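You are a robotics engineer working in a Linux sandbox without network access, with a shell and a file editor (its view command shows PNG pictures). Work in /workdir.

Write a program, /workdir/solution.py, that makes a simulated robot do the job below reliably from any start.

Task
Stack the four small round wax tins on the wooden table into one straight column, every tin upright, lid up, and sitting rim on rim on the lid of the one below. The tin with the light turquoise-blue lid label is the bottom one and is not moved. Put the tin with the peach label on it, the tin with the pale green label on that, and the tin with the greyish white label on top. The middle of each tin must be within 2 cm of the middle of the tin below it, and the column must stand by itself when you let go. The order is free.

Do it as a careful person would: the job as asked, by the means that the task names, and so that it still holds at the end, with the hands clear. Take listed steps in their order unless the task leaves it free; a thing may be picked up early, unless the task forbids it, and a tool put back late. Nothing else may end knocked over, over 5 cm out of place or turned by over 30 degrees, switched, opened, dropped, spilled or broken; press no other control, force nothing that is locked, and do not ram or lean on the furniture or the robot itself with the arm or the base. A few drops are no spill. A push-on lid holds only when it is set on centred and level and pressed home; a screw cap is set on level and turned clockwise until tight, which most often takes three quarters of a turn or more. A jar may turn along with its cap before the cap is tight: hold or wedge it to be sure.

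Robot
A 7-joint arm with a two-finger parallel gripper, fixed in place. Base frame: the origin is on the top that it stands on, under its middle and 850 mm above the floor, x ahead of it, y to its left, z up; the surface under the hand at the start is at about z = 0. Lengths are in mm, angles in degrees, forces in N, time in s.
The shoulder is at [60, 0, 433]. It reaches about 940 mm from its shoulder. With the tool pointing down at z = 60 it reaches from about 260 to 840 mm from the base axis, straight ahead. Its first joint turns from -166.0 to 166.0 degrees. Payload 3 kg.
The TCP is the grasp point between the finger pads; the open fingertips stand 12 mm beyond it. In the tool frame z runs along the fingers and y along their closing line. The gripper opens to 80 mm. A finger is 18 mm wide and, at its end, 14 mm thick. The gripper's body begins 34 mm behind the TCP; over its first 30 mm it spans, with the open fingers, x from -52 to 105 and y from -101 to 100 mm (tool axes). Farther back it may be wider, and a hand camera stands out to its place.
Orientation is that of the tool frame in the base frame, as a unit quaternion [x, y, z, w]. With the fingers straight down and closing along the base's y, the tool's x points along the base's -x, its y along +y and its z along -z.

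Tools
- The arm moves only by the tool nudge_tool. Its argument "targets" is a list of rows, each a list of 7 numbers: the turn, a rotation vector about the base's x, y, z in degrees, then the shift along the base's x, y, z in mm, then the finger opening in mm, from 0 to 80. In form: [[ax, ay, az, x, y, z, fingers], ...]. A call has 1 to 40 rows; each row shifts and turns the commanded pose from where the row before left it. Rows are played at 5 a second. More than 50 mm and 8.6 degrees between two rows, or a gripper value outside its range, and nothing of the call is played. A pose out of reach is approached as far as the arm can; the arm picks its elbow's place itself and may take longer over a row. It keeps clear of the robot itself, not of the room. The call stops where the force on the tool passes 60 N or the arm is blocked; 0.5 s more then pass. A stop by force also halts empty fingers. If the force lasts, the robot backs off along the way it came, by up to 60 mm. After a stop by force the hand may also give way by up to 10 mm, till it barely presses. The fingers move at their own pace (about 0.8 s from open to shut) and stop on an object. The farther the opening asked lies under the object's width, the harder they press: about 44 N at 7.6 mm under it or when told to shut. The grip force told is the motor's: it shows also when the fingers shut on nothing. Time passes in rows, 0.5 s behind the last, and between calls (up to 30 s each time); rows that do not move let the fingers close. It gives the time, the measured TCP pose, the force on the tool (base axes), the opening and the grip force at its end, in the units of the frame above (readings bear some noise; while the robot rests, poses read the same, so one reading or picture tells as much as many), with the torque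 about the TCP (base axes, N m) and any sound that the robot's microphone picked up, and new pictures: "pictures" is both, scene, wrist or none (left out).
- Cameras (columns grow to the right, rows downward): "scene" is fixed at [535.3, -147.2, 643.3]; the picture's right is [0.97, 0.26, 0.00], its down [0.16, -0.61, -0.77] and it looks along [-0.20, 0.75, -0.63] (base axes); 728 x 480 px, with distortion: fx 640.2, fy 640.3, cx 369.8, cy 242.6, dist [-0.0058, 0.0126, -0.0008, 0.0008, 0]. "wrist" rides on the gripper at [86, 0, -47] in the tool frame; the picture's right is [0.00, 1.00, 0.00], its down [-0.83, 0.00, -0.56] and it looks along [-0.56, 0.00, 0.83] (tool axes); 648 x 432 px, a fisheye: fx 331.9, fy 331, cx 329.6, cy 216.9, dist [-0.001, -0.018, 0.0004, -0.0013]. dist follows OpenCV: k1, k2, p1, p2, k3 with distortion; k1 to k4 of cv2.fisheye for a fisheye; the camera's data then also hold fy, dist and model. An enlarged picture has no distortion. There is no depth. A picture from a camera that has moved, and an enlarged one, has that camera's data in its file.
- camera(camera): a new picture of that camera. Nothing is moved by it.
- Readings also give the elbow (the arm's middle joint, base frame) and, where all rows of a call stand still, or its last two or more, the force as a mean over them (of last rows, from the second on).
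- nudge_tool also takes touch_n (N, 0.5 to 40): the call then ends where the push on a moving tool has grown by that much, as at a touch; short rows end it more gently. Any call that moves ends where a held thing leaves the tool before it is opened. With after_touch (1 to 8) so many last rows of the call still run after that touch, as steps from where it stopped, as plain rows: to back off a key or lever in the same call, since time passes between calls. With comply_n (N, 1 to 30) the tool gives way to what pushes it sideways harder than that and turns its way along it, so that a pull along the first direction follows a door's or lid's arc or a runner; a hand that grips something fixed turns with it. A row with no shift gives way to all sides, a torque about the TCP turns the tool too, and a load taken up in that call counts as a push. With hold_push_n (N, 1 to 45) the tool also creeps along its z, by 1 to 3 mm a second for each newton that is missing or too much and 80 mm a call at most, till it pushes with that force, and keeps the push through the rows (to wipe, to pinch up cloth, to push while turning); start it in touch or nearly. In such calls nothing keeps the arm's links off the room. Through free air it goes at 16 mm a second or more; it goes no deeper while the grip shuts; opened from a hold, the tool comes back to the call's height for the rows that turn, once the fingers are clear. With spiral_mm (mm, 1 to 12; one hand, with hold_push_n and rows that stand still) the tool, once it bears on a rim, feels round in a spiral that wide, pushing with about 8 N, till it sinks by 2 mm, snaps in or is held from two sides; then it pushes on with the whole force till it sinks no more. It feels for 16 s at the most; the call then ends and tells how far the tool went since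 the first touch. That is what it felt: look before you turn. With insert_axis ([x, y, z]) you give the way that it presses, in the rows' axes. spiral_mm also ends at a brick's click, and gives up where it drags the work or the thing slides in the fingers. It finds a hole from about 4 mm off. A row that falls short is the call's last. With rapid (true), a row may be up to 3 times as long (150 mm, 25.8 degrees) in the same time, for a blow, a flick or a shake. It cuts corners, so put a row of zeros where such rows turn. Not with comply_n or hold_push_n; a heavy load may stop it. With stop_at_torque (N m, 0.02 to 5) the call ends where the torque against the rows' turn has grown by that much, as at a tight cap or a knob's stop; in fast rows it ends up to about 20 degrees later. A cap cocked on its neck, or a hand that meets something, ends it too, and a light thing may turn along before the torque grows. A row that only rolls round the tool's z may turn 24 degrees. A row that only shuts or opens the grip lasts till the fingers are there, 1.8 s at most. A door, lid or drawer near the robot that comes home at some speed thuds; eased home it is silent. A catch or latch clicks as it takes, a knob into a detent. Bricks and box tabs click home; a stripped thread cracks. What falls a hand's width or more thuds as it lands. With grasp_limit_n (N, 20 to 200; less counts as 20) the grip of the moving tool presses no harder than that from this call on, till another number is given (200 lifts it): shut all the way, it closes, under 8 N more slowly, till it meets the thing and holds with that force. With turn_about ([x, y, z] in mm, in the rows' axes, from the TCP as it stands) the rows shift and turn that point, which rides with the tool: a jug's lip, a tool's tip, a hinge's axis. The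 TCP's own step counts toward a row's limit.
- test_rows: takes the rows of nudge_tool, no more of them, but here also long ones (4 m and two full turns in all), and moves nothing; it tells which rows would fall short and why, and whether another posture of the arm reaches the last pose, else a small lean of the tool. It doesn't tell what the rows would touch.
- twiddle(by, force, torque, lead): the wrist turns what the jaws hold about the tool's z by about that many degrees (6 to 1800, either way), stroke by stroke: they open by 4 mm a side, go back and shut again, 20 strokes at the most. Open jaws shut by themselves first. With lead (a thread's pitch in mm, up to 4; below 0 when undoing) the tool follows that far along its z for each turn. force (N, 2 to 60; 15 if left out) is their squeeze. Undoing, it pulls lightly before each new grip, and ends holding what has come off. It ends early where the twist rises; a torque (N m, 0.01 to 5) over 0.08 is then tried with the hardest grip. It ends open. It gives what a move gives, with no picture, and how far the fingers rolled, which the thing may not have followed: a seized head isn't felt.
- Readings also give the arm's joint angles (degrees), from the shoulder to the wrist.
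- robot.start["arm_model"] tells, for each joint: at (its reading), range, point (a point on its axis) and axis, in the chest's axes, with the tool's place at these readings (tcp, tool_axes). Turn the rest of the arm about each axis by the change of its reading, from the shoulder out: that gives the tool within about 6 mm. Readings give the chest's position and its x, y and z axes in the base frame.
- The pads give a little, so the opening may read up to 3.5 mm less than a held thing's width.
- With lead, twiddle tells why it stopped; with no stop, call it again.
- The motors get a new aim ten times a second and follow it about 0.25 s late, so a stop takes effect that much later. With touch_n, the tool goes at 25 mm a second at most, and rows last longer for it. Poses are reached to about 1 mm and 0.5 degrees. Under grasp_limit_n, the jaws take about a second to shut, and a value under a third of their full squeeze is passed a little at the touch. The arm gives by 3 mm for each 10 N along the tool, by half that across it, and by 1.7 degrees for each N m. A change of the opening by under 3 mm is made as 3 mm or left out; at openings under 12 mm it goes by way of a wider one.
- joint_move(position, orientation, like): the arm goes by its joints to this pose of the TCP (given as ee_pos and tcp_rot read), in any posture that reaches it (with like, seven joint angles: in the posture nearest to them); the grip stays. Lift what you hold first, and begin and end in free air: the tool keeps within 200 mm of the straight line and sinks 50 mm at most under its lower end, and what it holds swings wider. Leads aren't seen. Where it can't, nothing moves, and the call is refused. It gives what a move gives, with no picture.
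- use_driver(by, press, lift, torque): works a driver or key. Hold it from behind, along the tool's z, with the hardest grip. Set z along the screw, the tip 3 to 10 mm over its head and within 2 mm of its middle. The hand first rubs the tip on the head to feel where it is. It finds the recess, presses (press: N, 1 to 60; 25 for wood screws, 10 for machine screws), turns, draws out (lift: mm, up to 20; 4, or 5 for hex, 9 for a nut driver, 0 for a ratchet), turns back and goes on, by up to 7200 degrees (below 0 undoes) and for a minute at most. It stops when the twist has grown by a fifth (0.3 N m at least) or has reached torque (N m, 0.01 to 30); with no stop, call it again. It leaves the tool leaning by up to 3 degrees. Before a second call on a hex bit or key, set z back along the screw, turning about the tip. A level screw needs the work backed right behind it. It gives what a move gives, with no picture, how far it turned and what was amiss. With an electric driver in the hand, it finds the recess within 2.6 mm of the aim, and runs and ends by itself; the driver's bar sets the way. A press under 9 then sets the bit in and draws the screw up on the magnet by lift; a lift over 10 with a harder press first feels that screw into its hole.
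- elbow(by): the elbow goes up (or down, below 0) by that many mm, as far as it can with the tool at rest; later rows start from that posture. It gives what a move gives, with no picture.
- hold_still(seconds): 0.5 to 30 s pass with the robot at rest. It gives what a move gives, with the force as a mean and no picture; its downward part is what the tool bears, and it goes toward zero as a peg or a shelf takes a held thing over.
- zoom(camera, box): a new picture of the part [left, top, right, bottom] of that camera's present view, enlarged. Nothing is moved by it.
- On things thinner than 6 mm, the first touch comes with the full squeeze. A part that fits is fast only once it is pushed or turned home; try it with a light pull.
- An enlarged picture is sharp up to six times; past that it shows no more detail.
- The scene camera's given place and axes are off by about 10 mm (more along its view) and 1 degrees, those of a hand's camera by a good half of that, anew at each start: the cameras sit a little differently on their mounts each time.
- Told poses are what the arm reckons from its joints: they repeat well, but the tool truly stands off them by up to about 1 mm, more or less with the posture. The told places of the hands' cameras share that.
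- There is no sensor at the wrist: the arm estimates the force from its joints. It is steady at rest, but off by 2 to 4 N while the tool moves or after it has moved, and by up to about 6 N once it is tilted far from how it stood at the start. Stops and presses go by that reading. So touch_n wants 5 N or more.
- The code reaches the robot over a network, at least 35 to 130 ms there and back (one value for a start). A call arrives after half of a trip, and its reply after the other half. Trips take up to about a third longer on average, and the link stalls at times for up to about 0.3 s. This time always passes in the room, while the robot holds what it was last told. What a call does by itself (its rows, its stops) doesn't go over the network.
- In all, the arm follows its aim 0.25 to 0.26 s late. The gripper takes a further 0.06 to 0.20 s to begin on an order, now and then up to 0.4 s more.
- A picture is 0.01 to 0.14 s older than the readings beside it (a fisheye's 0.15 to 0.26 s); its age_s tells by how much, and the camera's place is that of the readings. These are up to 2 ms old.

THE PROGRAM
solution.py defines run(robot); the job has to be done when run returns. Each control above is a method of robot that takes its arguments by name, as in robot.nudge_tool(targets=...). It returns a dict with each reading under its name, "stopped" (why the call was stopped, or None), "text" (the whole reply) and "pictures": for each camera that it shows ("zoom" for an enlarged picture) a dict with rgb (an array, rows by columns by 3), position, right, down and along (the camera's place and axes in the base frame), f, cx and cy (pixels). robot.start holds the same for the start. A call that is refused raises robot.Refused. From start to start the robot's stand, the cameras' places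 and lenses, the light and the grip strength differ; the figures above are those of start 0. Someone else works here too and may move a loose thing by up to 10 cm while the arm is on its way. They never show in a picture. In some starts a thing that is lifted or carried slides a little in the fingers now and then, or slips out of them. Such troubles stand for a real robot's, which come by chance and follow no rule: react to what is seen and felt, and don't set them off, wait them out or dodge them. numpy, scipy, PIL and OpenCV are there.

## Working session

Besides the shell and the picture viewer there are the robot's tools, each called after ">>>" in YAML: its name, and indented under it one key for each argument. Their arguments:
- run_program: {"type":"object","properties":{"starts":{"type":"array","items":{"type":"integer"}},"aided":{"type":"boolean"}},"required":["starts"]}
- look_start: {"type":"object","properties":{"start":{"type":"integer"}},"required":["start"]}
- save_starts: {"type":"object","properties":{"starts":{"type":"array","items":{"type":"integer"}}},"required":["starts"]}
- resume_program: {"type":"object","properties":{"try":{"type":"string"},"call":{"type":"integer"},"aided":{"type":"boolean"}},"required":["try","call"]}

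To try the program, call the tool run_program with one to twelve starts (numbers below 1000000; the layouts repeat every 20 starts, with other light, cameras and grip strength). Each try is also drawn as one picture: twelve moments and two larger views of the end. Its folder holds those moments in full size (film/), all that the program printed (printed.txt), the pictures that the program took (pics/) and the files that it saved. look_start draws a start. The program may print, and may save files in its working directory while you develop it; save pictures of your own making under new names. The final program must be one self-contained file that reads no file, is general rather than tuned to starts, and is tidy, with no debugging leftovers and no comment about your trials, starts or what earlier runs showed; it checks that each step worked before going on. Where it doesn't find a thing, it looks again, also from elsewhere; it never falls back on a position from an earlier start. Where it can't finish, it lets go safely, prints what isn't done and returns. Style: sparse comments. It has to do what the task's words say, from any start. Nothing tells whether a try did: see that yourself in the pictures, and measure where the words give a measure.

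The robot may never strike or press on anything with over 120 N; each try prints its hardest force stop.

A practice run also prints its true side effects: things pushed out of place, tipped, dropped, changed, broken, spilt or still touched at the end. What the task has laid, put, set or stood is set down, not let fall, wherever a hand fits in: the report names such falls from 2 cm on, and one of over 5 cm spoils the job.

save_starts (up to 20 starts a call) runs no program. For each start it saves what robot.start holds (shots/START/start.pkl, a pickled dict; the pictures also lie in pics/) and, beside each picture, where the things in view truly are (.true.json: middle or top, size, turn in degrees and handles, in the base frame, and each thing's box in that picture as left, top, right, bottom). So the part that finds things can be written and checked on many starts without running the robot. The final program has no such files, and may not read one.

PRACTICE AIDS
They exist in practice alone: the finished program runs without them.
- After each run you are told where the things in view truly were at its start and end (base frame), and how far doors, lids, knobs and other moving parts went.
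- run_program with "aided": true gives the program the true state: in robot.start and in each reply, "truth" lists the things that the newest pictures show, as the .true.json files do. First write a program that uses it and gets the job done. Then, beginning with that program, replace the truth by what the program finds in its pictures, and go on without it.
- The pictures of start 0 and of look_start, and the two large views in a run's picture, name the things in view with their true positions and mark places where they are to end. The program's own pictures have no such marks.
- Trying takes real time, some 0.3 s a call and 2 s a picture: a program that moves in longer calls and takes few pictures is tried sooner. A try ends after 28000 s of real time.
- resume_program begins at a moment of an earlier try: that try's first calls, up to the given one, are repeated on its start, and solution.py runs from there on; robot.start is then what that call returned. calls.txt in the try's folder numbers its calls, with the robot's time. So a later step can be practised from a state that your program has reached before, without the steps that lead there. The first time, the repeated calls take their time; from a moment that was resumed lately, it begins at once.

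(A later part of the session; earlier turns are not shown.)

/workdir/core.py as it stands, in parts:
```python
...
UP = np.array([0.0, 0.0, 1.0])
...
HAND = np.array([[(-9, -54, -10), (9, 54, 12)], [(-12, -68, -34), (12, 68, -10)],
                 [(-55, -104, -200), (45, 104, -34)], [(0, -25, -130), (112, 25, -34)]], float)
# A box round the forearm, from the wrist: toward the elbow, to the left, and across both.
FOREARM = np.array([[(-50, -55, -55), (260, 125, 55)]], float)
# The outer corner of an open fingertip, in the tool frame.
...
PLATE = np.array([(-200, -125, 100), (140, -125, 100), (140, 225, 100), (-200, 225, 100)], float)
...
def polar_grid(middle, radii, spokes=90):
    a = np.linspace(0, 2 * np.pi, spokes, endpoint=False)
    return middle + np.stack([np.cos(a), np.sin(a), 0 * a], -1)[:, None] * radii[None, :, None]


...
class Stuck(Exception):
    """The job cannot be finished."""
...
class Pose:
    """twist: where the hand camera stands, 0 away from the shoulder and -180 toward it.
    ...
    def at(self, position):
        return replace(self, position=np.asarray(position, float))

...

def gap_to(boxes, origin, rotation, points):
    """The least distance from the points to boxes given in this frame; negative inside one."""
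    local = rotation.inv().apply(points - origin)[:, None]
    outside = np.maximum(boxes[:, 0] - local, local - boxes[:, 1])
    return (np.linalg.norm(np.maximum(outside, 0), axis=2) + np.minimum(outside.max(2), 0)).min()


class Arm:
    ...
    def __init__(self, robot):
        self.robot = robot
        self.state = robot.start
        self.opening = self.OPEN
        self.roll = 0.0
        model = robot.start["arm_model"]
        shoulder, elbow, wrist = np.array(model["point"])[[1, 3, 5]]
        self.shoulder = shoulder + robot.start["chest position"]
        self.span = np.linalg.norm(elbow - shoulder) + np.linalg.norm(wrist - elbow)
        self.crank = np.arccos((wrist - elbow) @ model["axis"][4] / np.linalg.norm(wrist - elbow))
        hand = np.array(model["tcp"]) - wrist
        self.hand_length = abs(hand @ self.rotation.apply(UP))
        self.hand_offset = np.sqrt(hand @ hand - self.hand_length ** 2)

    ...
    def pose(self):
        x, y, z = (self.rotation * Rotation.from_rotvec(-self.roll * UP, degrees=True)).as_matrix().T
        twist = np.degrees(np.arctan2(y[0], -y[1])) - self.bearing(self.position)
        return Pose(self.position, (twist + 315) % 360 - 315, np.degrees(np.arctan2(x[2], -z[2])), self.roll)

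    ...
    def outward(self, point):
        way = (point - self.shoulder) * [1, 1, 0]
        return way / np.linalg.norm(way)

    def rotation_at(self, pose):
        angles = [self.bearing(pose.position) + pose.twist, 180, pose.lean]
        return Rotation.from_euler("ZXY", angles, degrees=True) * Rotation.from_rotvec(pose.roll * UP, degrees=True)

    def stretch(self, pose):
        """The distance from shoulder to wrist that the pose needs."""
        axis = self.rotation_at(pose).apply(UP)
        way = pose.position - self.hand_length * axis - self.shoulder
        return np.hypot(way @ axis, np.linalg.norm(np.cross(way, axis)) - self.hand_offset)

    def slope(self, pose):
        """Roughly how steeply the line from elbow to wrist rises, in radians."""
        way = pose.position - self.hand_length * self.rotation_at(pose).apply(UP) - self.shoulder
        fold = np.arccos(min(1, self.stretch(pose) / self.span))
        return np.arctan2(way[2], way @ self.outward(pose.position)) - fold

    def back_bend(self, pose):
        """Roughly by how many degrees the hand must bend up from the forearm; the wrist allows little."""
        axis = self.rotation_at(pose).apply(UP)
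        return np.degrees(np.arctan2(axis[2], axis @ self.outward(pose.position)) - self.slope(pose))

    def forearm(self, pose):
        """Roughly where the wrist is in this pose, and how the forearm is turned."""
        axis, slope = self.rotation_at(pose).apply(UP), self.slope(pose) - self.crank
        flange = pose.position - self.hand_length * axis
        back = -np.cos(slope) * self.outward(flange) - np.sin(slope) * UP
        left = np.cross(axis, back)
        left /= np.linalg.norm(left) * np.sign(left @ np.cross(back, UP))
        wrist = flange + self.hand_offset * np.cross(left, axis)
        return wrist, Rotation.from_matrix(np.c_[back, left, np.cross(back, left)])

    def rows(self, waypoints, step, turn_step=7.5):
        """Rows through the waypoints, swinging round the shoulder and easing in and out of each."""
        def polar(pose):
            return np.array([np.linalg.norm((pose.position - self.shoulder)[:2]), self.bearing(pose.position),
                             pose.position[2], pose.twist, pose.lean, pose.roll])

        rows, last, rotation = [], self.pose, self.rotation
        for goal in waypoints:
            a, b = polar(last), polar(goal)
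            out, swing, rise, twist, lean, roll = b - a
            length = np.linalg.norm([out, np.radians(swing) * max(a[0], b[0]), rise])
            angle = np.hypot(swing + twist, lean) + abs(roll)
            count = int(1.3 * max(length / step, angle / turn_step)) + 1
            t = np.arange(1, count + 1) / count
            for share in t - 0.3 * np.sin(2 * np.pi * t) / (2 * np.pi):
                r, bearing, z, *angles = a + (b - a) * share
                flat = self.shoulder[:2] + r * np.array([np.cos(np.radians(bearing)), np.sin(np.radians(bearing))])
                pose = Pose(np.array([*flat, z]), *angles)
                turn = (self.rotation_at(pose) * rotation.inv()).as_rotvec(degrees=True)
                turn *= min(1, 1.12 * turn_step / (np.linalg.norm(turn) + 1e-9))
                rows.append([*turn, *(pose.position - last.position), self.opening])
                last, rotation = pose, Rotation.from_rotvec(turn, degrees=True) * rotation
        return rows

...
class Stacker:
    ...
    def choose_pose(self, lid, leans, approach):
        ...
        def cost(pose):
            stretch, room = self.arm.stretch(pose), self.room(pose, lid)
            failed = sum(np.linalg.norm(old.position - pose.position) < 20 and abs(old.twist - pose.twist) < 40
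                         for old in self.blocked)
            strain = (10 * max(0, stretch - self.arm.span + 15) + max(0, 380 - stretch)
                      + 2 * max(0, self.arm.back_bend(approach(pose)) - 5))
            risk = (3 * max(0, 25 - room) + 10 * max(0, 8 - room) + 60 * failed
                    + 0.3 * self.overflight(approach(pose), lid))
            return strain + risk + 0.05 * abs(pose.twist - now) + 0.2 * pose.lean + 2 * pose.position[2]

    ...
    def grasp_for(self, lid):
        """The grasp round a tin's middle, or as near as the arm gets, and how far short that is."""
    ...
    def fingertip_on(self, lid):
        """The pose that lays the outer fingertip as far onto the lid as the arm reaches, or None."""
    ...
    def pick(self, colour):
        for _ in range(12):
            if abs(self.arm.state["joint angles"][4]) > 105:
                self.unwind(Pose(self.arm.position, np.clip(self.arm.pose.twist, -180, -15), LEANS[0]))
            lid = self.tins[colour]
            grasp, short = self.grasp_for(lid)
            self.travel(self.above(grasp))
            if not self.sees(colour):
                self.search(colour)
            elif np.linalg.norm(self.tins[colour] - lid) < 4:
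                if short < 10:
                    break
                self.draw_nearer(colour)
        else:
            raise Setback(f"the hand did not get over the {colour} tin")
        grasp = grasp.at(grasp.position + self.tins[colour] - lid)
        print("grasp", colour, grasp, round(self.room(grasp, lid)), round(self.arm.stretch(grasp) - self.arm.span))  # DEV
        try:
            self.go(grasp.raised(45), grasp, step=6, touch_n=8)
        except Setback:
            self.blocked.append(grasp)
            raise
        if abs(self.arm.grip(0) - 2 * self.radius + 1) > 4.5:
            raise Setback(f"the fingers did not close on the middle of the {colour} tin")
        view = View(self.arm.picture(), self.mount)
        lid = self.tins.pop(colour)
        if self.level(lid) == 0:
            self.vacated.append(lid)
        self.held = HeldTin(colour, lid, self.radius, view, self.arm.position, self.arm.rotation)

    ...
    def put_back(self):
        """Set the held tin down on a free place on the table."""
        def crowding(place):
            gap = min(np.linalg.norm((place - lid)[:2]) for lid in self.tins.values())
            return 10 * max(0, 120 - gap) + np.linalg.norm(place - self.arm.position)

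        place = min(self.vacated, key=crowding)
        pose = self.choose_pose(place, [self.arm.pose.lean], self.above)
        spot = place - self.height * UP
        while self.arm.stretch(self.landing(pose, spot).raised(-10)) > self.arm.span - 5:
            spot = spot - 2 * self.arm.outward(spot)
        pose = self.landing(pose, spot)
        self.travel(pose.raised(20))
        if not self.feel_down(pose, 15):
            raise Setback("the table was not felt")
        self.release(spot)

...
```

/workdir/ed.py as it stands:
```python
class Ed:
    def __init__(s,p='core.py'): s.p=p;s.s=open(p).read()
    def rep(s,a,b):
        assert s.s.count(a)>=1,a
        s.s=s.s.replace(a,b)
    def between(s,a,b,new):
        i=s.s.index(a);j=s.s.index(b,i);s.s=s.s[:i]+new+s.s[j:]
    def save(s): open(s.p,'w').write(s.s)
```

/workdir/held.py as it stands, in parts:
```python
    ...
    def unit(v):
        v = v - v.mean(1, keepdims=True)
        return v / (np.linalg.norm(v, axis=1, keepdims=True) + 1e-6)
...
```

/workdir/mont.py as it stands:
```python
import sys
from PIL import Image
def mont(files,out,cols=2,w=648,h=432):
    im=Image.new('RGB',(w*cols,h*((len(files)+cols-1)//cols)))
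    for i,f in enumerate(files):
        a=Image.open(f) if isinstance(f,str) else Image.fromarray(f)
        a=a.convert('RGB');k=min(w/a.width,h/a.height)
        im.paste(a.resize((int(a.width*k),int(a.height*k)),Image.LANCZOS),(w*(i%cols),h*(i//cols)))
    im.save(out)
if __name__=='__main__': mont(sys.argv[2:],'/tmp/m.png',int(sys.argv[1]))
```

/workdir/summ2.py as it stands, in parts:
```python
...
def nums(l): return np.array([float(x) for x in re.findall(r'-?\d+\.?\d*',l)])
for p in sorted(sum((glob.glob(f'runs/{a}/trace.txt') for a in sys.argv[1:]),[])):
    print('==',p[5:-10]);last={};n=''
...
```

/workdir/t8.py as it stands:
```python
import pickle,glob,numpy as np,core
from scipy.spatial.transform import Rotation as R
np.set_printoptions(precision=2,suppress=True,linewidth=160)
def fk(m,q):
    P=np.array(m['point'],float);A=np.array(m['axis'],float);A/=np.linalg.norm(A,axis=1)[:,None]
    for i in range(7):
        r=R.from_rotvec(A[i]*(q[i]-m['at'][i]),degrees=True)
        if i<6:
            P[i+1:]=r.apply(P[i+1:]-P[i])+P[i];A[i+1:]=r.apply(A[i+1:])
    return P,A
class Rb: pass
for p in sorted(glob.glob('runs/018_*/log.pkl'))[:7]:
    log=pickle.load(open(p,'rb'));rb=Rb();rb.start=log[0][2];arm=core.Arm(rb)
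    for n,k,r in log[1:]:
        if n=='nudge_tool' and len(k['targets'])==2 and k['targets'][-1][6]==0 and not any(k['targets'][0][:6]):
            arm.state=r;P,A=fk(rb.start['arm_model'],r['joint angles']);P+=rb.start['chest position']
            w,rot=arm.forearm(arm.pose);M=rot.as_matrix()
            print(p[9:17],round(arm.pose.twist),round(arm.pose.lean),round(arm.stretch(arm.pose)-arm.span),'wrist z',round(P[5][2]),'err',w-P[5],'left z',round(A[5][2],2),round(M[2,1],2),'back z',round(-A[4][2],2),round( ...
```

```bash
cd /workdir && python - <<'E'
from ed import Ed
e=Ed()
e.rep('''        back = -np.cos(slope) * self.outward(flange) - np.sin(slope) * UP
        left = np.cross(axis, back)
        left /= np.linalg.norm(left) * np.sign(left @ np.cross(back, UP))
''','''        out = self.outward(flange)
        back = -np.cos(slope) * out - np.sin(slope) * UP
        left = np.cross(axis, back)
        left /= np.copysign(np.linalg.norm(left), left @ np.cross(UP, out))
''')
e.between('    def room(self','    def overflight','''    def obstacles(self, lid):
        """Points on the robot's plate and on the tins beside this lid."""
        rim = polar_grid(np.zeros(3), self.radius * np.array([0, 0.5, 1]), 24).reshape(-1, 3)
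        tops = [other + rim for other in self.tins.values() if np.linalg.norm((other - lid)[:2]) > self.radius]
        tops = np.concatenate(tops + [np.linspace(PLATE, np.roll(PLATE, 1, 0), 30).reshape(-1, 3)])
        return np.concatenate([tops - down * UP for down in range(0, 81, 20)])

    def room(self, pose, lid):
        """The least gaps that the open hand and the forearm leave to the things beside this lid."""
        points = self.obstacles(lid)
        return (gap_to(HAND, pose.position, self.arm.rotation_at(pose), points),
                gap_to(FOREARM, *self.arm.forearm(pose), points))

''')
e.rep('stretch, room = self.arm.stretch(pose), self.room(pose, lid)','stretch, room = self.arm.stretch(pose), min(self.room(pose, lid))')
e.rep('self.room(pose.at(pose.position + stroke), lid) < 0','min(self.room(pose.at(pose.position + stroke), lid)) < 0')
e.rep('round(self.room(grasp, lid))','np.round(self.room(grasp, lid))')
e.save()
E
ls runs | sed 's/_start.*//' | uniq -c | tail -12; grep -l "tip " runs/*/trace.txt
cat > t9.py <<'E'
import pickle,glob,numpy as np,core,sys
exec(open('t8.py').read().split('class Rb')[0])
class Rb: pass
for p in sys.argv[1:]:
    log=pickle.load(open(p.replace('trace.txt','log.pkl'),'rb'));rb=Rb();rb.start=log[0][2];arm=core.Arm(rb)
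    for n,k,r in log[1:]:
        if n=='nudge_tool' and k.get('touch_n')==12:
            arm.roll=-8
            arm.state=r;P,A=fk(rb.start['arm_model'],r['joint angles']);P+=rb.start['chest position']
            w,rot=arm.forearm(arm.pose);M=rot.as_matrix()
            print(p[5:17],round(arm.pose.twist),round(arm.pose.lean),round(arm.stretch(arm.pose)-arm.span),'wrist z',round(P[5][2]),'err',w-P[5],'left z',round(A[5][2],2),round(M[2,1],2),'back z',round(-A[4][2],2),round(M[2,0],2),np.round(r['joint angles'])[[2,4,5]])
E
python t9.py $(grep -l "tip " runs/*/trace.txt | tail -4)
```

```text
      2 009
      2 010
      1 011
      1 012
      2 013
      2 014
      2 015
      4 016
     10 017
     12 018
      4 019
     12 020
runs/011_start10/trace.txt
runs/016_start10/trace.txt
runs/016_start13/trace.txt
runs/016_start16/trace.txt
runs/016_start18/trace.txt
```

```bash
cd /workdir && grep -A6 "tip " runs/016_start13/trace.txt | head -16 | cut -c1-230; sed -i "s/k.get('touch_n')==12/k.get('touch_n')==5/" t9.py; python t9.py $(grep -l "tip " runs/*/trace.txt | tail -4); python t8.py | awk '{print}' | sed -n '3,4p;7p;10p;19p'
```

```text
   tip -10.0 Pose(position=array([918.17,  46.26,  52.56]), twist=-33, lean=62, roll=-8)
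DEV room 16.821570931358067
#20 test_rows every row is in reach
#21 t=26.5 n=7 p=[889.7, 42.9, 86.7] F=[0.9, 1.6, -1.3] w=80.0/0.0 q=[25, 81, -37, 59, -73, 16, -59] 
#22 t=28.3 n=6 p=[889.3, 43.5, 63.5] F=[0.5, 0.7, -0.3] w=80.0/0.0 q=[23, 85, -36, 55, -72, 17, -60] 
#23 t=30.8 n=13 p=[889.8, 43.8, 52.3] F=[1.4, 0.1, -0.4] w=80.0/0.1 q=[22, 87, -35, 52, -71, 17, -60] {'stopped in row 10': "the force on the tool changed by as much as was asked; the commanded pose now lies on the row's line, as 
DEV felt True
--
   tip -10.0 Pose(position=array([918.2 ,  45.66,  52.44]), twist=-33, lean=62, roll=-8)
DEV room 20.909593296331366
#28 test_rows every row is in reach
#29 t=41.2 n=9 p=[898.4, 43.7, 87.8] F=[0.2, 1.4, -0.2] w=80.0/0.1 q=[24, 83, -37, 56, -68, 16, -65] 
#30 t=43.0 n=6 p=[898.0, 44.1, 61.8] F=[1.0, 1.6, -0.4] w=80.0/0.1 q=[22, 87, -36, 50, -67, 18, -65] 
#31 t=45.3 n=12 p=[898.9, 43.8, 52.0] F=[0.7, 0.7, 1.0] w=80.0/0.1 q=[21, 89, -36, 48, -66, 18, -65] {'stopped in row 9': "the force on the tool changed by as much as was asked; the commanded pose now lies on the row's line, as fa
DEV felt True
--
016_start10/ -33 62 -32 wrist z 201 err [ -70.88  118.29 -108.42] left z -0.69 0.57 back z 0.61 0.79 [-35. -74.  17.]
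016_start10/ -33 62 -21 wrist z 193 err [-66.42 130.14 -97.96] left z -0.74 0.63 back z 0.59 0.75 [-34. -69.  18.]
016_start10/ -33 62 -20 wrist z 194 err [-66.   131.13 -97.41] left z -0.73 0.64 back z 0.62 0.74 [-23. -81.  23.]
016_start10/ -33 62 -11 wrist z 187 err [-60.75 143.07 -82.76] left z -0.78 0.7 back z 0.59 0.7 [-24. -74.  23.]
016_start10/ -33 62 -2 wrist z 171 err [-48.56 159.14 -56.24] left z -0.85 0.78 back z 0.52 0.62 [-28. -59.  24.]
016_start10/ -33 62 -3 wrist z 172 err [-47.62 157.24 -57.5 ] left z -0.85 0.78 back z 0.53 0.62 [-19. -68.  27.]
016_start10/ -33 62 -2 wrist z 171 err [-47.16 158.32 -57.35] left z -0.85 0.78 back z 0.52 0.62 [-22. -65.  26.]
016_start10/ -33 62 -17 wrist z 191 err [-63.76 135.44 -90.15] left z -0.76 0.66 back z 0.6 0.73 [-29. -71.  20.]
016_start13/ -33 62 -28 wrist z 197 err [  16.24  139.38 -105.17] left z -0.7 0.59 back z 0.61 0.78 [-35. -71.  17.]
016_start13/ -33 62 -20 wrist z 190 err [ 26.36 144.92 -96.13] left z -0.75 0.64 back z 0.59 0.74 [-36. -66.  18.]
016_start13/ -33 62 -14 wrist z 188 err [ 32.17 148.03 -88.64] left z -0.76 0.68 back z 0.61 0.72 [-24. -76.  23.]
016_start13/ -33 62 -2 wrist z 172 err [ 53.85 156.38 -59.39] left z -0.84 0.78 back z 0.53 0.62 [-19. -69.  26.]
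016_start13/ -33 62 -2 wrist z 171 err [ 54.38 156.   -58.84] left z -0.84 0.78 back z 0.54 0.63 [-14. -74.  27.]
016_start13/ -33 62 -13 wrist z 187 err [ 32.5  149.7  -86.62] left z -0.77 0.69 back z 0.59 0.71 [-26. -73.  22.]
016_start16/ -33 62 -40 wrist z 202 err [ -91.32   94.98 -115.03] left z -0.64 0.53 back z 0.61 0.81 [-40. -73.  14.]
016_start16/ -33 62 -35 wrist z 199 err [ -89.62  103.67 -109.63] left z -0.68 0.56 back z 0.59 0.8 [-41. -68.  15.]
016_start16/ -33 62 -31 wrist z 197 err [ -89.36  108.48 -104.4 ] left z -0.71 0.58 back z 0.59 0.79 [-42. -64.  14.]
016_start16/ -33 62 -22 wrist z 190 err [-87.57 117.09 -97.18] left z -0.75 0.62 back z 0.57 0.75 [-41. -60.  15.]
016_start16/ -33 62 -20 wrist z 187 err [-86.43 123.   -91.11] left z -0.76 0.64 back z 0.57 0.74 [-41. -58.  15.]
016_start16/ -33 62 -20 wrist z 192 err [-88.18 118.56 -95.77] left z -0.74 0.64 back z 0.61 0.74 [-29. -74.  20.]
016_start16/ -33 62 -21 wrist z 192 err [-87.49 118.14 -96.42] left z -0.74 0.63 back z 0.6 0.75 [-33. -70.  19.]
016_start16/ -33 62 -20 wrist z 193 err [-87.64 116.5  -97.39] left z -0.73 0.63 back z 0.62 0.75 [-25. -79.  22.]
016_start16/ -33 62 -20 wrist z 193 err [-86.36 118.92 -96.2 ] left z -0.74 0.64 back z 0.61 0.74 [-27. -75.  21.]
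016_start16/ -33 62 -2 wrist z 170 err [-74.29 148.38 -56.97] left z -0.85 0.78 back z 0.52 0.62 [-23. -63.  25.]
016_start16/ -33 62 -3 wrist z 172 err [-75.31 147.42 -59.83] left z -0.85 0.78 back z 0.53 0.63 [-22. -66.  26.]
016_start16/ -33 62 -3 wrist z 173 err [-75.06 145.57 -61.17] left z -0.85 0.77 back z 0.53 0.63 [-24. -64.  25.]
016_start16/ -33 62 -3 wrist z 171 err [-74.8  147.21 -59.72] left z -0.85 0.77 back z 0.53 0.63 [-16. -73.  27.]
016_start18/ -33 62 -50 wrist z 213 err [ -96.61   81.98 -123.1 ] left z -0.59 0.49 back z 0.67 0.83 [-27. -90.  21.]
016_start18/ -33 62 -24 wrist z 199 err [ -92.94  109.94 -100.04] left z -0.72 0.62 back z 0.63 0.76 [-25. -80.  22.]
016_start18/ -33 62 -20 wrist z 197 err [-92.52 114.81 -96.32] left z -0.74 0.64 back z 0.61 0.74 [-27. -77.  21.]
016_start18/ -33 62 -20 wrist z 194 err [-92.11 117.11 -93.48] left z -0.76 0.64 back z 0.58 0.74 [-36. -65.  18.]
016_start18/ -33 62 -2 wrist z 174 err [-80.29 145.17 -56.27] left z -0.86 0.78 back z 0.52 0.62 [-27. -58.  25.]
016_start18/ -33 62 -2 wrist z 173 err [-78.75 146.71 -52.54] left z -0.86 0.79 back z 0.51 0.61 [-30. -54.  24.]
016_start18/ -33 62 -2 wrist z 174 err [-80.05 145.31 -56.13] left z -0.85 0.78 back z 0.52 0.62 [-27. -59.  24.]
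016_start18/ -33 62 -2 wrist z 175 err [-80.17 145.53 -56.41] left z -0.85 0.78 back z 0.52 0.62 [-21. -66.  26.]
016_start18/ -33 62 -20 wrist z 198 err [-92.46 115.5  -95.36] left z -0.74 0.65 back z 0.62 0.74 [-20. -82.  24.]
start100 -225 15 -338 wrist z 246 err [ 1.27 54.22 -1.95] left z 0.05 -0.11 back z 1.0 0.99 [ 6. 34. 13.]
start100 -180 15 -340 wrist z 246 err [ 0.92  0.38 -0.11] left z -0.0 -0.0 back z 1.0 0.99 [-0.  1. 13.]
start101 -120 15 -336 wrist z 241 err [52.61 39.09 -2.12] left z -0.06 0.13 back z 1.0 0.99 [ -7. -44.  12.]
start102 -150 25 -333 wrist z 237 err [53.14 -9.13  2.14] left z -0.17 0.09 back z 0.98 0.99 [-15.   4.  22.]
start105 -105 15 -332 wrist z 222 err [ 87.09 -68.62 -27.27] left z -0.24 -0.13 back z 0.97 0.99 [-19.   9.   2.]
```

```bash
cd /workdir && python - <<'E'
from ed import Ed
e=Ed()
e.between('    def slope(self','    def rows(self','''    def back_bend(self, pose):
        """Roughly by how many degrees the hand must bend up from the forearm; the wrist allows little."""
        axis, out = self.rotation_at(pose).apply(UP), self.outward(pose.position)
        way = pose.position - self.hand_length * axis - self.shoulder
        forearm = np.arctan2(way[2], way @ out) - self.fold(pose)
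        return np.degrees(np.arctan2(axis[2], axis @ out) - forearm)

    def forearm(self, pose):
        """Roughly where the wrist is in this pose, and how the forearm is turned."""
        axis = self.rotation_at(pose).apply(UP)
        flange = pose.position - self.hand_length * axis
        left = unit(np.cross(axis, self.shoulder - flange))
        wrist = flange + self.hand_offset * np.cross(left, axis)
        back = Rotation.from_rotvec(self.fold(pose) * left).apply(unit(self.shoulder - wrist))
        return wrist, Rotation.from_matrix(np.c_[back, left, np.cross(back, left)])

''')
e.rep('''    def back_bend(self''','''    def fold(self, pose):
        """The angle between the forearm and the line from wrist to shoulder, in radians."""
        return np.arccos(min(1, self.stretch(pose) / self.span))

    def back_bend(self''')
e.rep('''        self.crank = np.arccos((wrist - elbow) @ model["axis"][4] / np.linalg.norm(wrist - elbow))
''','')
e.rep('''        way = (point - self.shoulder) * [1, 1, 0]
        return way / np.linalg.norm(way)
''','''        return unit((point - self.shoulder) * [1, 1, 0])
''')
e.rep('def gap_to(','''def unit(vector):
    return vector / np.linalg.norm(vector)


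def gap_to(''')
e.save()
E
python t9.py $(grep -l "tip " runs/*/trace.txt | tail -4) | awk 'NR%6==1'; python t8.py
```

```text
016_start10/ -33 62 -32 wrist z 201 err [-23.25 -22.4  -48.01] left z -0.69 -0.88 back z 0.61 0.46 [-35. -74.  17.]
016_start10/ -33 62 -2 wrist z 171 err [-10.67  -4.19 -20.57] left z -0.85 -0.89 back z 0.52 0.41 [-22. -65.  26.]
016_start13/ -33 62 -2 wrist z 171 err [-12.08   2.99 -22.47] left z -0.84 -0.88 back z 0.54 0.42 [-14. -74.  27.]
016_start16/ -33 62 -20 wrist z 187 err [-17.03 -15.44 -36.91] left z -0.76 -0.88 back z 0.57 0.45 [-41. -58.  15.]
016_start16/ -33 62 -3 wrist z 172 err [-11.2   -6.28 -22.21] left z -0.85 -0.88 back z 0.53 0.41 [-22. -66.  26.]
016_start18/ -33 62 -20 wrist z 194 err [-17.06 -18.03 -39.78] left z -0.76 -0.88 back z 0.58 0.44 [-36. -65.  18.]
start100 0 15 -20 wrist z 202 err [-17.5   14.59  -0.62] left z -0.06 0.0 back z 0.64 0.54 [ 24. -37.  36.]
start100 -180 15 -267 wrist z 247 err [ 5.42 -7.81 -0.35] left z -0.03 0.0 back z 0.99 0.97 [-5.  9. 24.]
start100 -225 15 -338 wrist z 246 err [ 18.01 -33.88  -4.19] left z 0.05 0.15 back z 1.0 0.99 [ 6. 34. 13.]
start100 -180 15 -340 wrist z 246 err [ 1.16  0.2  -0.11] left z -0.0 0.0 back z 1.0 1.0 [-0.  1. 13.]
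start101 0 20 -22 wrist z 185 err [-23.63  13.48  -0.84] left z -0.1 -0.0 back z 0.66 0.58 [ 24. -41.  29.]
start101 -150 15 -210 wrist z 241 err [-9.11  4.8  -0.99] left z -0.08 -0.11 back z 0.96 0.92 [ -2. -11.  30.]
start101 -120 15 -336 wrist z 241 err [-50.23   0.55  -6.94] left z -0.06 -0.2 back z 1.0 0.98 [ -7. -44.  12.]
start102 -180 15 -30 wrist z 237 err [ 7.44 -8.03  0.49] left z -0.03 -0.0 back z 0.67 0.55 [-17.  20.  63.]
start102 -180 15 -247 wrist z 235 err [ 19.   -22.71   1.44] left z -0.09 -0.0 back z 0.97 0.96 [-15.  28.  28.]
start102 -150 25 -333 wrist z 237 err [ 3.86 -1.8   0.48] left z -0.17 -0.15 back z 0.98 0.99 [-15.   4.  22.]
start103 0 15 -31 wrist z 195 err [-15.13  11.12  -0.8 ] left z -0.06 -0.0 back z 0.72 0.6 [ 15. -26.  30.]
start103 -150 15 -230 wrist z 237 err [ 6.92 -5.96  0.94] left z -0.13 -0.11 back z 0.96 0.94 [-13.   9.  26.]
start103 -165 15 -337 wrist z 239 err [ 9.29 -6.09  1.06] left z -0.09 -0.05 back z 1.0 1.0 [-7. 10. 13.]
start104 0 15 -67 wrist z 199 err [-29.09  15.89  -1.55] left z -0.1 -0.0 back z 0.79 0.72 [ 18. -38.  24.]
start104 -150 15 -265 wrist z 242 err [-0.18  0.17  0.13] left z -0.11 -0.11 back z 0.98 0.96 [-9. -1. 22.]
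start104 -165 25 -338 wrist z 247 err [-2.78  1.16  0.05] left z -0.06 -0.08 back z 1.0 1.0 [-6. -3. 23.]
start105 0 35 -19 wrist z 140 err [26.03  1.64 -2.  ] left z -0.17 -0.0 back z 0.74 0.62 [  8. -27.   8.]
start105 -135 15 -197 wrist z 226 err [-27.34   2.5    6.27] left z -0.22 -0.16 back z 0.9 0.9 [-26.  27.  31.]
start105 -105 15 -332 wrist z 222 err [-10.55  -2.01   3.13] left z -0.24 -0.23 back z 0.97 0.97 [-19.   9.   2.]
start106 0 15 -27 wrist z 196 err [-20.26  16.27  -0.37] left z -0.07 0.0 back z 0.67 0.58 [ 25. -39.  33.]
start106 -150 15 -226 wrist z 241 err [-8.65  5.68 -1.13] left z -0.08 -0.11 back z 0.97 0.93 [ -3. -10.  27.]
start106 -150 15 -337 wrist z 241 err [-21.77   9.78  -1.6 ] left z -0.04 -0.11 back z 1.0 0.99 [ -4. -22.  13.]
```

```bash
cd /workdir && cat > t10.py <<'E'
import pickle,json,glob,numpy as np,core,time
np.set_printoptions(precision=0,suppress=True,linewidth=160)
class Rb:
    def test_rows(s,**k): return {'text':'ok'}
for n in range(20):
    rb=Rb();rb.start=pickle.load(open(f'shots/{n}/start.pkl','rb'))
    T=[]
    for f in glob.glob(f'shots/{n}/pics/*.true.json'):
        for t in json.load(open(f))['things']:
            if t['name']=='candle tin' and t['centre'] not in T: T.append(t['centre'])
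    if len(T)<4: continue
    j=core.Stacker(rb);T=sorted(np.array(T)+[0,0,21],key=lambda c:-np.linalg.norm(c[:2]-[60,0]))
    j.lid_z=T[0][2];j.tins=dict(zip(['peach','blue','green','white'],T))
    t=time.time();g,short=j.grasp_for(T[0]);t=time.time()-t
    out=f"{n} r={np.linalg.norm(T[0][:2]-[60,0]):.0f} {g.twist},{g.lean} s{short} {np.array(j.room(g,T[0]))} {t:.2f}s"
    far=T[0]+(905-np.linalg.norm(T[0][:2]-[60,0]))*j.arm.outward(T[0]);j.tins['peach']=far
    p=j.fingertip_on(far);out+=f" | tip {np.array(j.room(p.at(p.position-18*j.arm.outward(far)),far))}"
    far=T[0]+(868-np.linalg.norm(T[0][:2]-[60,0]))*j.arm.outward(T[0]);j.tins['peach']=far
    p=j.fingertip_on(far);out+=f" {np.array(j.room(p.at(p.position-18*j.arm.outward(far)),far))}"
    j.tins=dict(blue=T[1],peach=T[1]+[0,0,42],green=T[1]+[0,0,84],white=T[0])
    g,short=j.grasp_for(T[0]);out+=f" | behind3 {g.twist},{g.lean} s{short} {np.array(j.room(g,T[0]))}"
    for lean in (30,35): out+=f" {np.array(j.room(core.Pose(T[0]-13*core.UP,0,lean),T[0]))}"
    print(out)
E
python t10.py
```

```text
   tip -11.0 Pose(position=array([718., 560.,  64.]), twist=-33, lean=62, roll=-8)
   tip 12.0 Pose(position=array([707., 550.,  64.]), twist=-33, lean=62, roll=-8)
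0 r=799 -15,15 s0 [57. 83.] 0.19s | tip [ 49. -10.] [ 43. -10.] | behind3 0,15 s0 [32.  8.] [ -3. -25.] [-16. -28.]
   tip -12.0 Pose(position=array([624., 652.,  60.]), twist=-33, lean=62, roll=-8)
   tip 12.0 Pose(position=array([616., 642.,  60.]), twist=-33, lean=62, roll=-8)
1 r=807 -15,20 s0 [52. 69.] 0.18s | tip [ 45. -10.] [39. -7.] | behind3 0,15 s0 [31.  9.] [ -4. -25.] [-16. -27.]
   tip -15.0 Pose(position=array([657., 618.,  54.]), twist=-33, lean=62, roll=-8)
   tip 12.0 Pose(position=array([650., 611.,  54.]), twist=-33, lean=62, roll=-8)
2 r=762 -45,15 s0 [33. 84.] 0.15s | tip [ 64. -11.] [60. -9.] | behind3 -45,15 s0 [13.  8.] [ -2. -22.] [-15. -27.]
   tip -12.0 Pose(position=array([675., 605.,  59.]), twist=-33, lean=62, roll=-8)
   tip 12.0 Pose(position=array([666., 596.,  59.]), twist=-33, lean=62, roll=-8)
3 r=785 -45,15 s0 [35. 85.] 0.32s | tip [ 55. -11.] [ 49. -10.] | behind3 -45,15 s0 [15. 10.] [ -4. -23.] [-17. -27.]
   tip -11.0 Pose(position=array([639., 641.,  62.]), twist=-33, lean=62, roll=-8)
   tip 12.0 Pose(position=array([630., 630.,  62.]), twist=-33, lean=62, roll=-8)
4 r=750 -45,15 s0 [37. 81.] 0.28s | tip [72. -8.] [ 66. -10.] | behind3 -90,15 s0 [11. 39.] [ -4. -19.] [-17. -26.]
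   tip -14.0 Pose(position=array([ -26., -856.,   55.]), twist=-33, lean=62, roll=-8)
   tip 12.0 Pose(position=array([ -25., -845.,   55.]), twist=-33, lean=62, roll=-8)
5 r=827 -15,35 s0 [35. 27.] 0.31s | tip [34. -3.] [29.  4.] | behind3 0,15 s12 [24. 11.] [ -0. -25.] [-13. -32.]
   tip -13.0 Pose(position=array([704., 573.,  59.]), twist=-33, lean=62, roll=-8)
   tip 12.0 Pose(position=array([695., 564.,  59.]), twist=-33, lean=62, roll=-8)
6 r=790 -45,15 s0 [33. 87.] 0.19s | tip [ 52. -11.] [ 47. -10.] | behind3 -45,15 s0 [13. 13.] [ -3. -24.] [-16. -28.]
   tip -12.0 Pose(position=array([ -36., -857.,   61.]), twist=-33, lean=62, roll=-8)
   tip 12.0 Pose(position=array([ -35., -844.,   61.]), twist=-33, lean=62, roll=-8)
7 r=775 -30,15 s0 [43. 85.] 0.13s | tip [ 58. -14.] [ 52. -12.] | behind3 -30,15 s0 [23.  7.] [ -0. -25.] [-13. -29.]
   tip -12.0 Pose(position=array([721., 555.,  61.]), twist=-33, lean=62, roll=-8)
   tip 12.0 Pose(position=array([711., 546.,  61.]), twist=-33, lean=62, roll=-8)
8 r=785 -45,15 s0 [33. 86.] 0.14s | tip [ 55. -12.] [49. -9.] | behind3 -45,15 s0 [13. 12.] [ -3. -24.] [-15. -28.]
   tip -12.0 Pose(position=array([711., 566.,  62.]), twist=-33, lean=62, roll=-8)
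   tip 12.0 Pose(position=array([701., 557.,  62.]), twist=-33, lean=62, roll=-8)
9 r=716 -225,15 s0 [ 53. 161.] 0.30s | tip [87.  5.] [81.  1.] | behind3 -225,15 s0 [29. 90.] [ -4. -17.] [-16. -26.]
   tip -14.0 Pose(position=array([727., 544.,  56.]), twist=-33, lean=62, roll=-8)
   tip 12.0 Pose(position=array([718., 537.,  56.]), twist=-33, lean=62, roll=-8)
10 r=849 0,35 s6 [28. 34.] 0.15s | tip [25.  4.] [20.  1.] | behind3 0,15 s33 [-0. 11.] [ -3. -23.] [-16. -33.]
   tip -13.0 Pose(position=array([570., 695.,  59.]), twist=-33, lean=62, roll=-8)
   tip 12.0 Pose(position=array([563., 685.,  59.]), twist=-33, lean=62, roll=-8)
11 r=752 -45,15 s0 [38. 81.] 0.14s | tip [70. -8.] [65. -9.] | behind3 -90,15 s0 [ 9. 39.] [ -5. -19.] [-18. -25.]
   tip -13.0 Pose(position=array([921., -38.,  58.]), twist=-33, lean=62, roll=-8)
   tip 12.0 Pose(position=array([909., -38.,  58.]), twist=-33, lean=62, roll=-8)
12 r=779 -45,15 s0 [28. 88.] 0.14s | tip [ 57. -12.] [ 51. -12.] | behind3 -45,15 s0 [ 7. 14.] [ -0. -25.] [-13. -29.]
   tip -15.0 Pose(position=array([918.,  47.,  54.]), twist=-33, lean=62, roll=-8)
   tip 12.0 Pose(position=array([908.,  46.,  54.]), twist=-33, lean=62, roll=-8)
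13 r=852 0,35 s9 [27. 34.] 0.14s | tip [22.  1.] [18. -2.] | behind3 0,15 s39 [-5. 10.] [ -2. -24.] [-15. -34.]
   tip -14.0 Pose(position=array([677., 600.,  55.]), twist=-33, lean=62, roll=-8)
   tip 12.0 Pose(position=array([669., 592.,  55.]), twist=-33, lean=62, roll=-8)
14 r=821 -15,30 s0 [42. 38.] 0.14s | tip [38. -7.] [33. -2.] | behind3 0,15 s9 [23. 10.] [ -4. -25.] [-16. -28.]
   tip -14.0 Pose(position=array([677., 599.,  54.]), twist=-33, lean=62, roll=-8)
   tip 12.0 Pose(position=array([670., 591.,  54.]), twist=-33, lean=62, roll=-8)
15 r=732 -120,15 s0 [ 28. 136.] 0.31s | tip [79. -0.] [74. -4.] | behind3 -105,15 s0 [17. 52.] [ -4. -18.] [-16. -26.]
   tip -14.0 Pose(position=array([622., 652.,  55.]), twist=-33, lean=62, roll=-8)
   tip 12.0 Pose(position=array([615., 643.,  55.]), twist=-33, lean=62, roll=-8)
16 r=838 0,35 s0 [33. 34.] 0.14s | tip [30.  6.] [25.  5.] | behind3 0,15 s24 [ 9. 10.] [ -3. -24.] [-15. -30.]
   tip -13.0 Pose(position=array([615., 659.,  57.]), twist=-33, lean=62, roll=-8)
   tip 12.0 Pose(position=array([607., 650.,  57.]), twist=-33, lean=62, roll=-8)
17 r=764 -45,15 s0 [37. 82.] 0.16s | tip [ 64. -11.] [59. -9.] | behind3 0,15 s0 [30.  7.] [ -5. -20.] [-18. -25.]
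   tip -12.0 Pose(position=array([596., 676.,  59.]), twist=-33, lean=62, roll=-8)
   tip 12.0 Pose(position=array([589., 665.,  59.]), twist=-33, lean=62, roll=-8)
18 r=838 0,35 s0 [33. 34.] 0.30s | tip [31.  3.] [25.  6.] | behind3 0,15 s21 [12. 11.] [ -3. -25.] [-16. -30.]
   tip -13.0 Pose(position=array([611., 663.,  58.]), twist=-33, lean=62, roll=-8)
   tip 12.0 Pose(position=array([603., 653.,  58.]), twist=-33, lean=62, roll=-8)
19 r=768 -45,15 s0 [37. 83.] 0.15s | tip [ 63. -10.] [ 57. -10.] | behind3 -45,15 s0 [17.  7.] [ -4. -21.] [-16. -26.]
```

```bash
cd /workdir && python - <<'E'
from ed import Ed
e=Ed()
e.between('    def obstacles(self','    def overflight','''    def room(self, pose, lid):
        """The least gap from open hand and forearm to the robot's plate and the tins beside this lid."""
        rim = polar_grid(np.zeros(3), self.radius * np.array([0, 0.5, 1]), 24).reshape(-1, 3)
        tops = [other + rim for other in self.tins.values() if np.linalg.norm((other - lid)[:2]) > self.radius]
        tops = np.concatenate(tops + [np.linspace(PLATE, np.roll(PLATE, 1, 0), 30).reshape(-1, 3)])
        points = np.concatenate([tops - down * UP for down in range(0, 81, 20)])
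        return min(gap_to(HAND, pose.position, self.arm.rotation_at(pose), points),
                   gap_to(FOREARM, *self.arm.forearm(pose), points))

''')
e.rep('min(self.room(pose, lid))','self.room(pose, lid)')
e.rep('min(self.room(pose.at(pose.position + stroke), lid)) < 0','self.room(pose.at(pose.position + stroke), lid) < 0')
e.rep('np.round(self.room(grasp, lid))','round(self.room(grasp, lid))')
e.rep('''# A box round the forearm, from the wrist: toward the elbow, to the left, and across both.
FOREARM = np.array([[(-50, -55, -55), (260, 125, 55)]], float)''','''# The forearm as a box, from the wrist: toward the elbow, to the left, and across both.
FOREARM = np.array([[(-40, -40, -40), (260, 105, 40)]], float)''')
e.rep('''            risk = (3 * max(0, 25 - room) + 10 * max(0, 8 - room) + 60 * failed
''','''            risk = (3 * max(0, 25 - room) + 10 * max(0, 8 - room) + 30 * max(0, -room) + 60 * failed
''')
e.rep('''        """Set the held tin down on a free place on the table."""''','''        """Set the held tin down on a free place on the table, if possible on the robot's side of the column."""''')
e.rep('np.linalg.norm(place - self.arm.position)','np.linalg.norm(place - self.arm.shoulder)')
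e.rep('''            self.blocked.append(grasp)
            raise
''','''            self.blocked.append(grasp)
            if len(self.blocked) > 4:
                raise Stuck(f"the way down to the {colour} tin is blocked")
            raise
''')
e.save()
E
python t10.py | grep -v "  tip" | cut -c1-120; cat core.py dev_tail.py > solution.py
```

```text
0 r=799 -15,15 s0 57.04081011986696 0.18s | tip 6.038315650836247 8.458175624098125 | behind3 0,15 s0 25.761621327682672
1 r=807 -15,20 s0 52.31996353908356 0.18s | tip 7.7159541022263305 10.18534341543121 | behind3 0,15 s0 26.62465399316860
2 r=762 -45,15 s0 32.993294492829165 0.18s | tip 7.959124552183791 7.871364660471872 | behind3 0,15 s0 24.55672968722345
3 r=785 -45,15 s0 35.40088646445119 0.16s | tip 6.349943216749275 8.914987107594428 | behind3 0,15 s0 25.028540197052703
4 r=750 -45,15 s0 37.30923256804137 0.19s | tip 12.39395990019284 8.613534353380532 | behind3 0,15 s0 24.492367467093633
5 r=827 -15,35 s0 34.75376037740973 0.19s | tip 10.430024742576137 16.71554750594024 | behind3 0,20 s6 14.33363880976669
6 r=790 -45,15 s0 33.38909406187358 0.17s | tip 5.948280015027785 8.35724631957633 | behind3 0,15 s0 25.38248420015826 -
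7 r=775 -30,15 s0 42.98936861546525 0.17s | tip 2.629510748021417 5.833425542018976 | behind3 0,15 s0 24.956242980918688
8 r=785 -45,15 s0 33.132613080988435 0.31s | tip 6.401884929964387 7.128044018050733 | behind3 0,15 s0 25.29902621987756
9 r=716 -225,15 s0 53.145740578346086 0.49s | tip 24.816592612016564 20.88764140228382 | behind3 -225,15 s0 28.556945929
10 r=849 0,40 s6 21.20137950156098 0.34s | tip 24.051322121191845 19.703103697419508 | behind3 0,20 s24 -1.8116222617625
11 r=752 -45,15 s0 38.27494364010512 0.33s | tip 11.848445327642949 9.17960816490839 | behind3 0,15 s0 24.59111267801244
12 r=779 -45,15 s0 27.796409878672392 0.40s | tip 4.347295484158072 6.609927553096601 | behind3 0,15 s0 25.0752283312185
13 r=852 0,40 s9 20.004382205470662 0.26s | tip 21.315943762054214 17.749638356798528 | behind3 0,20 s27 -3.279956816422
14 r=821 -15,30 s0 41.80694685769116 0.16s | tip 11.015929317166101 13.332287560462198 | behind3 0,20 s3 13.654585632728
15 r=732 -120,15 s0 28.16891023504691 0.33s | tip 19.59325987720051 16.042291075830803 | behind3 0,15 s0 24.748319880781
16 r=838 0,40 s0 26.300764555353283 0.35s | tip 17.355103475220552 24.205424691526538 | behind3 0,20 s12 10.081855263975
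17 r=764 -45,15 s0 37.42206841871376 0.26s | tip 8.46899192179734 8.481146386741989 | behind3 0,15 s0 24.621165663119008
18 r=838 0,40 s0 26.06065590554047 0.32s | tip 15.511976356190262 22.892690502653853 | behind3 0,20 s12 9.78731840199256
19 r=768 -45,15 s0 37.26222331480133 0.30s | tip 7.6839438025776445 8.315857514253318 | behind3 0,15 s0 24.7495058941298
```

>>> run_program:
  starts: [221,218]
  aided: true

```text
start 221: the program ran to its end; ended at 157 s after 102 calls; force stops 0; side effects: none; picture: runs/021_start221/film.png
truly, at the start (base frame, mm): candle tin middle [559.0, 634.0, 17.0], turned -42.0 degrees; candle tin middle [437.0, 542.0, 17.0], turned -42.0 degrees; candle tin middle [360.0, 410.0, 17.0], turned -42.0 degrees; candle tin middle [252.0, 332.0, 17.0], turned -42.0 degrees
truly, at the end (base frame, mm): candle tin middle [437.0, 540.0, 59.0], turned -155.0 degrees; candle tin middle [438.0, 542.0, 17.0], turned -42.0 degrees; candle tin middle [437.0, 540.0, 101.0], turned 32.0 degrees; candle tin middle [437.0, 538.0, 143.0], turned -30.0 degrees; thanks stamp middle [357.0, 693.0, 30.0], turned 48.0 degrees; fine liner middle [244.0, 566.0, 1.0], turned 48.0 degrees; open ink pad middle [430.0, 775.0, 2.0], turned 48.0 degrees; note pad middle [141.0, 644.0, 2.0], turned 48.0 degrees; plain card middle [307.0, 831.0, -4.0], its own corners [[297.0, 741.0, -4.0], [395.0, 852.0, -4.0], [316.0, 922.0, -4.0], [218.0, 811.0, -4.0]], 100% lying open
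truly, parts that move: embosser crank turns from 0 (shut) to 1440 (open) degrees: 0 at the start, 0 to 0 on the way, 0 at the end

start 218: the program ran to its end; ended at 126 s after 76 calls; force stops 0; side effects: none; picture: runs/021_start218/film.png
truly, at the start (base frame, mm): candle tin middle [550.0, 680.0, 16.0], turned -39.0 degrees; candle tin middle [433.0, 581.0, 16.0], turned -39.0 degrees; candle tin middle [363.0, 446.0, 16.0], turned -39.0 degrees; candle tin middle [258.0, 363.0, 16.0], turned -39.0 degrees
truly, at the end (base frame, mm): candle tin middle [433.0, 580.0, 58.0], turned -141.0 degrees; candle tin middle [433.0, 581.0, 16.0], turned -39.0 degrees; candle tin middle [434.0, 579.0, 100.0], turned 37.0 degrees; candle tin middle [436.0, 578.0, 142.0], turned -44.0 degrees; thanks stamp middle [346.0, 728.0, 29.0], turned 51.0 degrees; fine liner middle [238.0, 596.0, 1.0], turned 51.0 degrees; open ink pad middle [414.0, 814.0, 2.0], turned 51.0 degrees; note pad middle [132.0, 669.0, 1.0], turned 51.0 degrees; plain card middle [288.0, 864.0, -4.0], its own corners [[283.0, 773.0, -4.0], [375.0, 889.0, -4.0], [293.0, 955.0, -4.0], [201.0, 839.0, -4.0]], 100% lying open
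truly, parts that move: embosser crank turns from 0 (shut) to 1440 (open) degrees: 0 at the start, 0 to 0 on the way, 0 at the end
```

```bash
cd /workdir && python summ2.py '021_*'; grep -n -B8 -A6 "^grasp peach" runs/021_start218/trace.txt | cut -c1-210; ls runs/020_start218/pics | grep png | tr '\n' ' '; python mont.py 3 $(ls runs/020_start218/pics/*wrist.png | sed -n 7,12p); python -c "
from PIL import Image
i=Image.open('/tmp/m.png');i.resize((1296,576)).save('/tmp/m.png')"
```

```text
== 021_start218
== 021_start221
#20    saw peach [608.88 660.04  36.01] 1.0 0.01 True was [559.93 634.64  36.29]
#23    tip 12.0 [626.73, 619.35,  57.66]), twist=-33, lean=62, roll=-8)
 #38 t=52.0 n=21 p=[590.6, 647.4, 91.8] F=[-3.0, 1.6, -1.7] w=0.0/26.2 q=[38, 78, 14, 59, -58, 8, -137] {'stopped in row 5': 'the held thing left the tool; the commanded pose is now the measured one'}
#38 Trying again: the peach tin slipped out of the fingers
#52    slide [-0.5 -0.8  3. ] 0.89
#54    slide [-0.7 -0.8  3.6] 0.91
25-   saw blue [432.59 581.64  34.97] 1.0 0.01 False
26-   saw white [257.32 362.66  35.08] 1.0 0.06 False
27-   saw peach [549.85 680.39  37.19] 1.0 0.02 False
28-#17 test_rows every row is in reach
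29-#18 t=26.0 n=6 p=[550.2, 680.6, 96.1] F=[3.1, -0.6, -1.2] w=80.0/0.0 q=[41, 78, 16, 60, -52, 7, -146] 
30-#19 t=26.8 n=1 p=[549.8, 680.4, 95.4] F=[3.3, -0.2, -0.7] w=80.0/0.0 q=[41, 78, 15, 60, -52, 7, -145] 
31-   TRUE [([550.0, 680.0, 16.0], 0), ([433.0, 581.0, 16.0], 0), ([363.0, 446.0, 16.0], 0), ([258.0, 363.0, 16.0], 0)]
32-   saw peach [550.27 679.56  35.27] 1.0 -0.05 True
33:grasp peach Pose(position=array([550.27, 679.56,  23.27]), twist=0, lean=40, roll=0.0) 26 -12
34-#20 t=31.1 n=16 p=[550.4, 679.8, 23.0] F=[4.1, 0.4, -0.9] w=80.0/0.0 q=[43, 94, 18, 42, -49, 8, -152] 
35-#21 t=33.0 n=2 p=[550.4, 680.0, 23.2] F=[4.3, 0.2, -1.0] w=65.9/34.0 q=[43, 94, 18, 42, -49, 8, -152] 
36-#22 t=33.8 n=1 p=[550.4, 680.0, 23.2] F=[4.2, 0.3, -0.6] w=65.9/33.9 q=[43, 94, 18, 42, -49, 8, -152] 
37-   TRUE [([550.0, 680.0, 16.0], 0), ([433.0, 581.0, 16.0], 0), ([363.0, 446.0, 16.0], 0), ([258.0, 363.0, 16.0], 0)]
38-#23 test_rows every row is in reach
39-#24 test_rows every row is in reach
000_scene.png 000_wrist.png 001_scene.png 004_wrist.png 008_wrist.png 011_wrist.png 015_wrist.png 018_wrist.png 023_wrist.png 030_wrist.png 034_wrist.png 045_wrist.png 057_wrist.png 061_wrist.png 066_wrist.png 068_wrist.png 075_wrist.png 081_wrist.png 085_wrist.png 090_wrist.png 092_wrist.png 099_wrist.png 105_wrist.png 108_wrist.png 113_wrist.png 116_wrist.png 122_wrist.png 126_wrist.png 
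```

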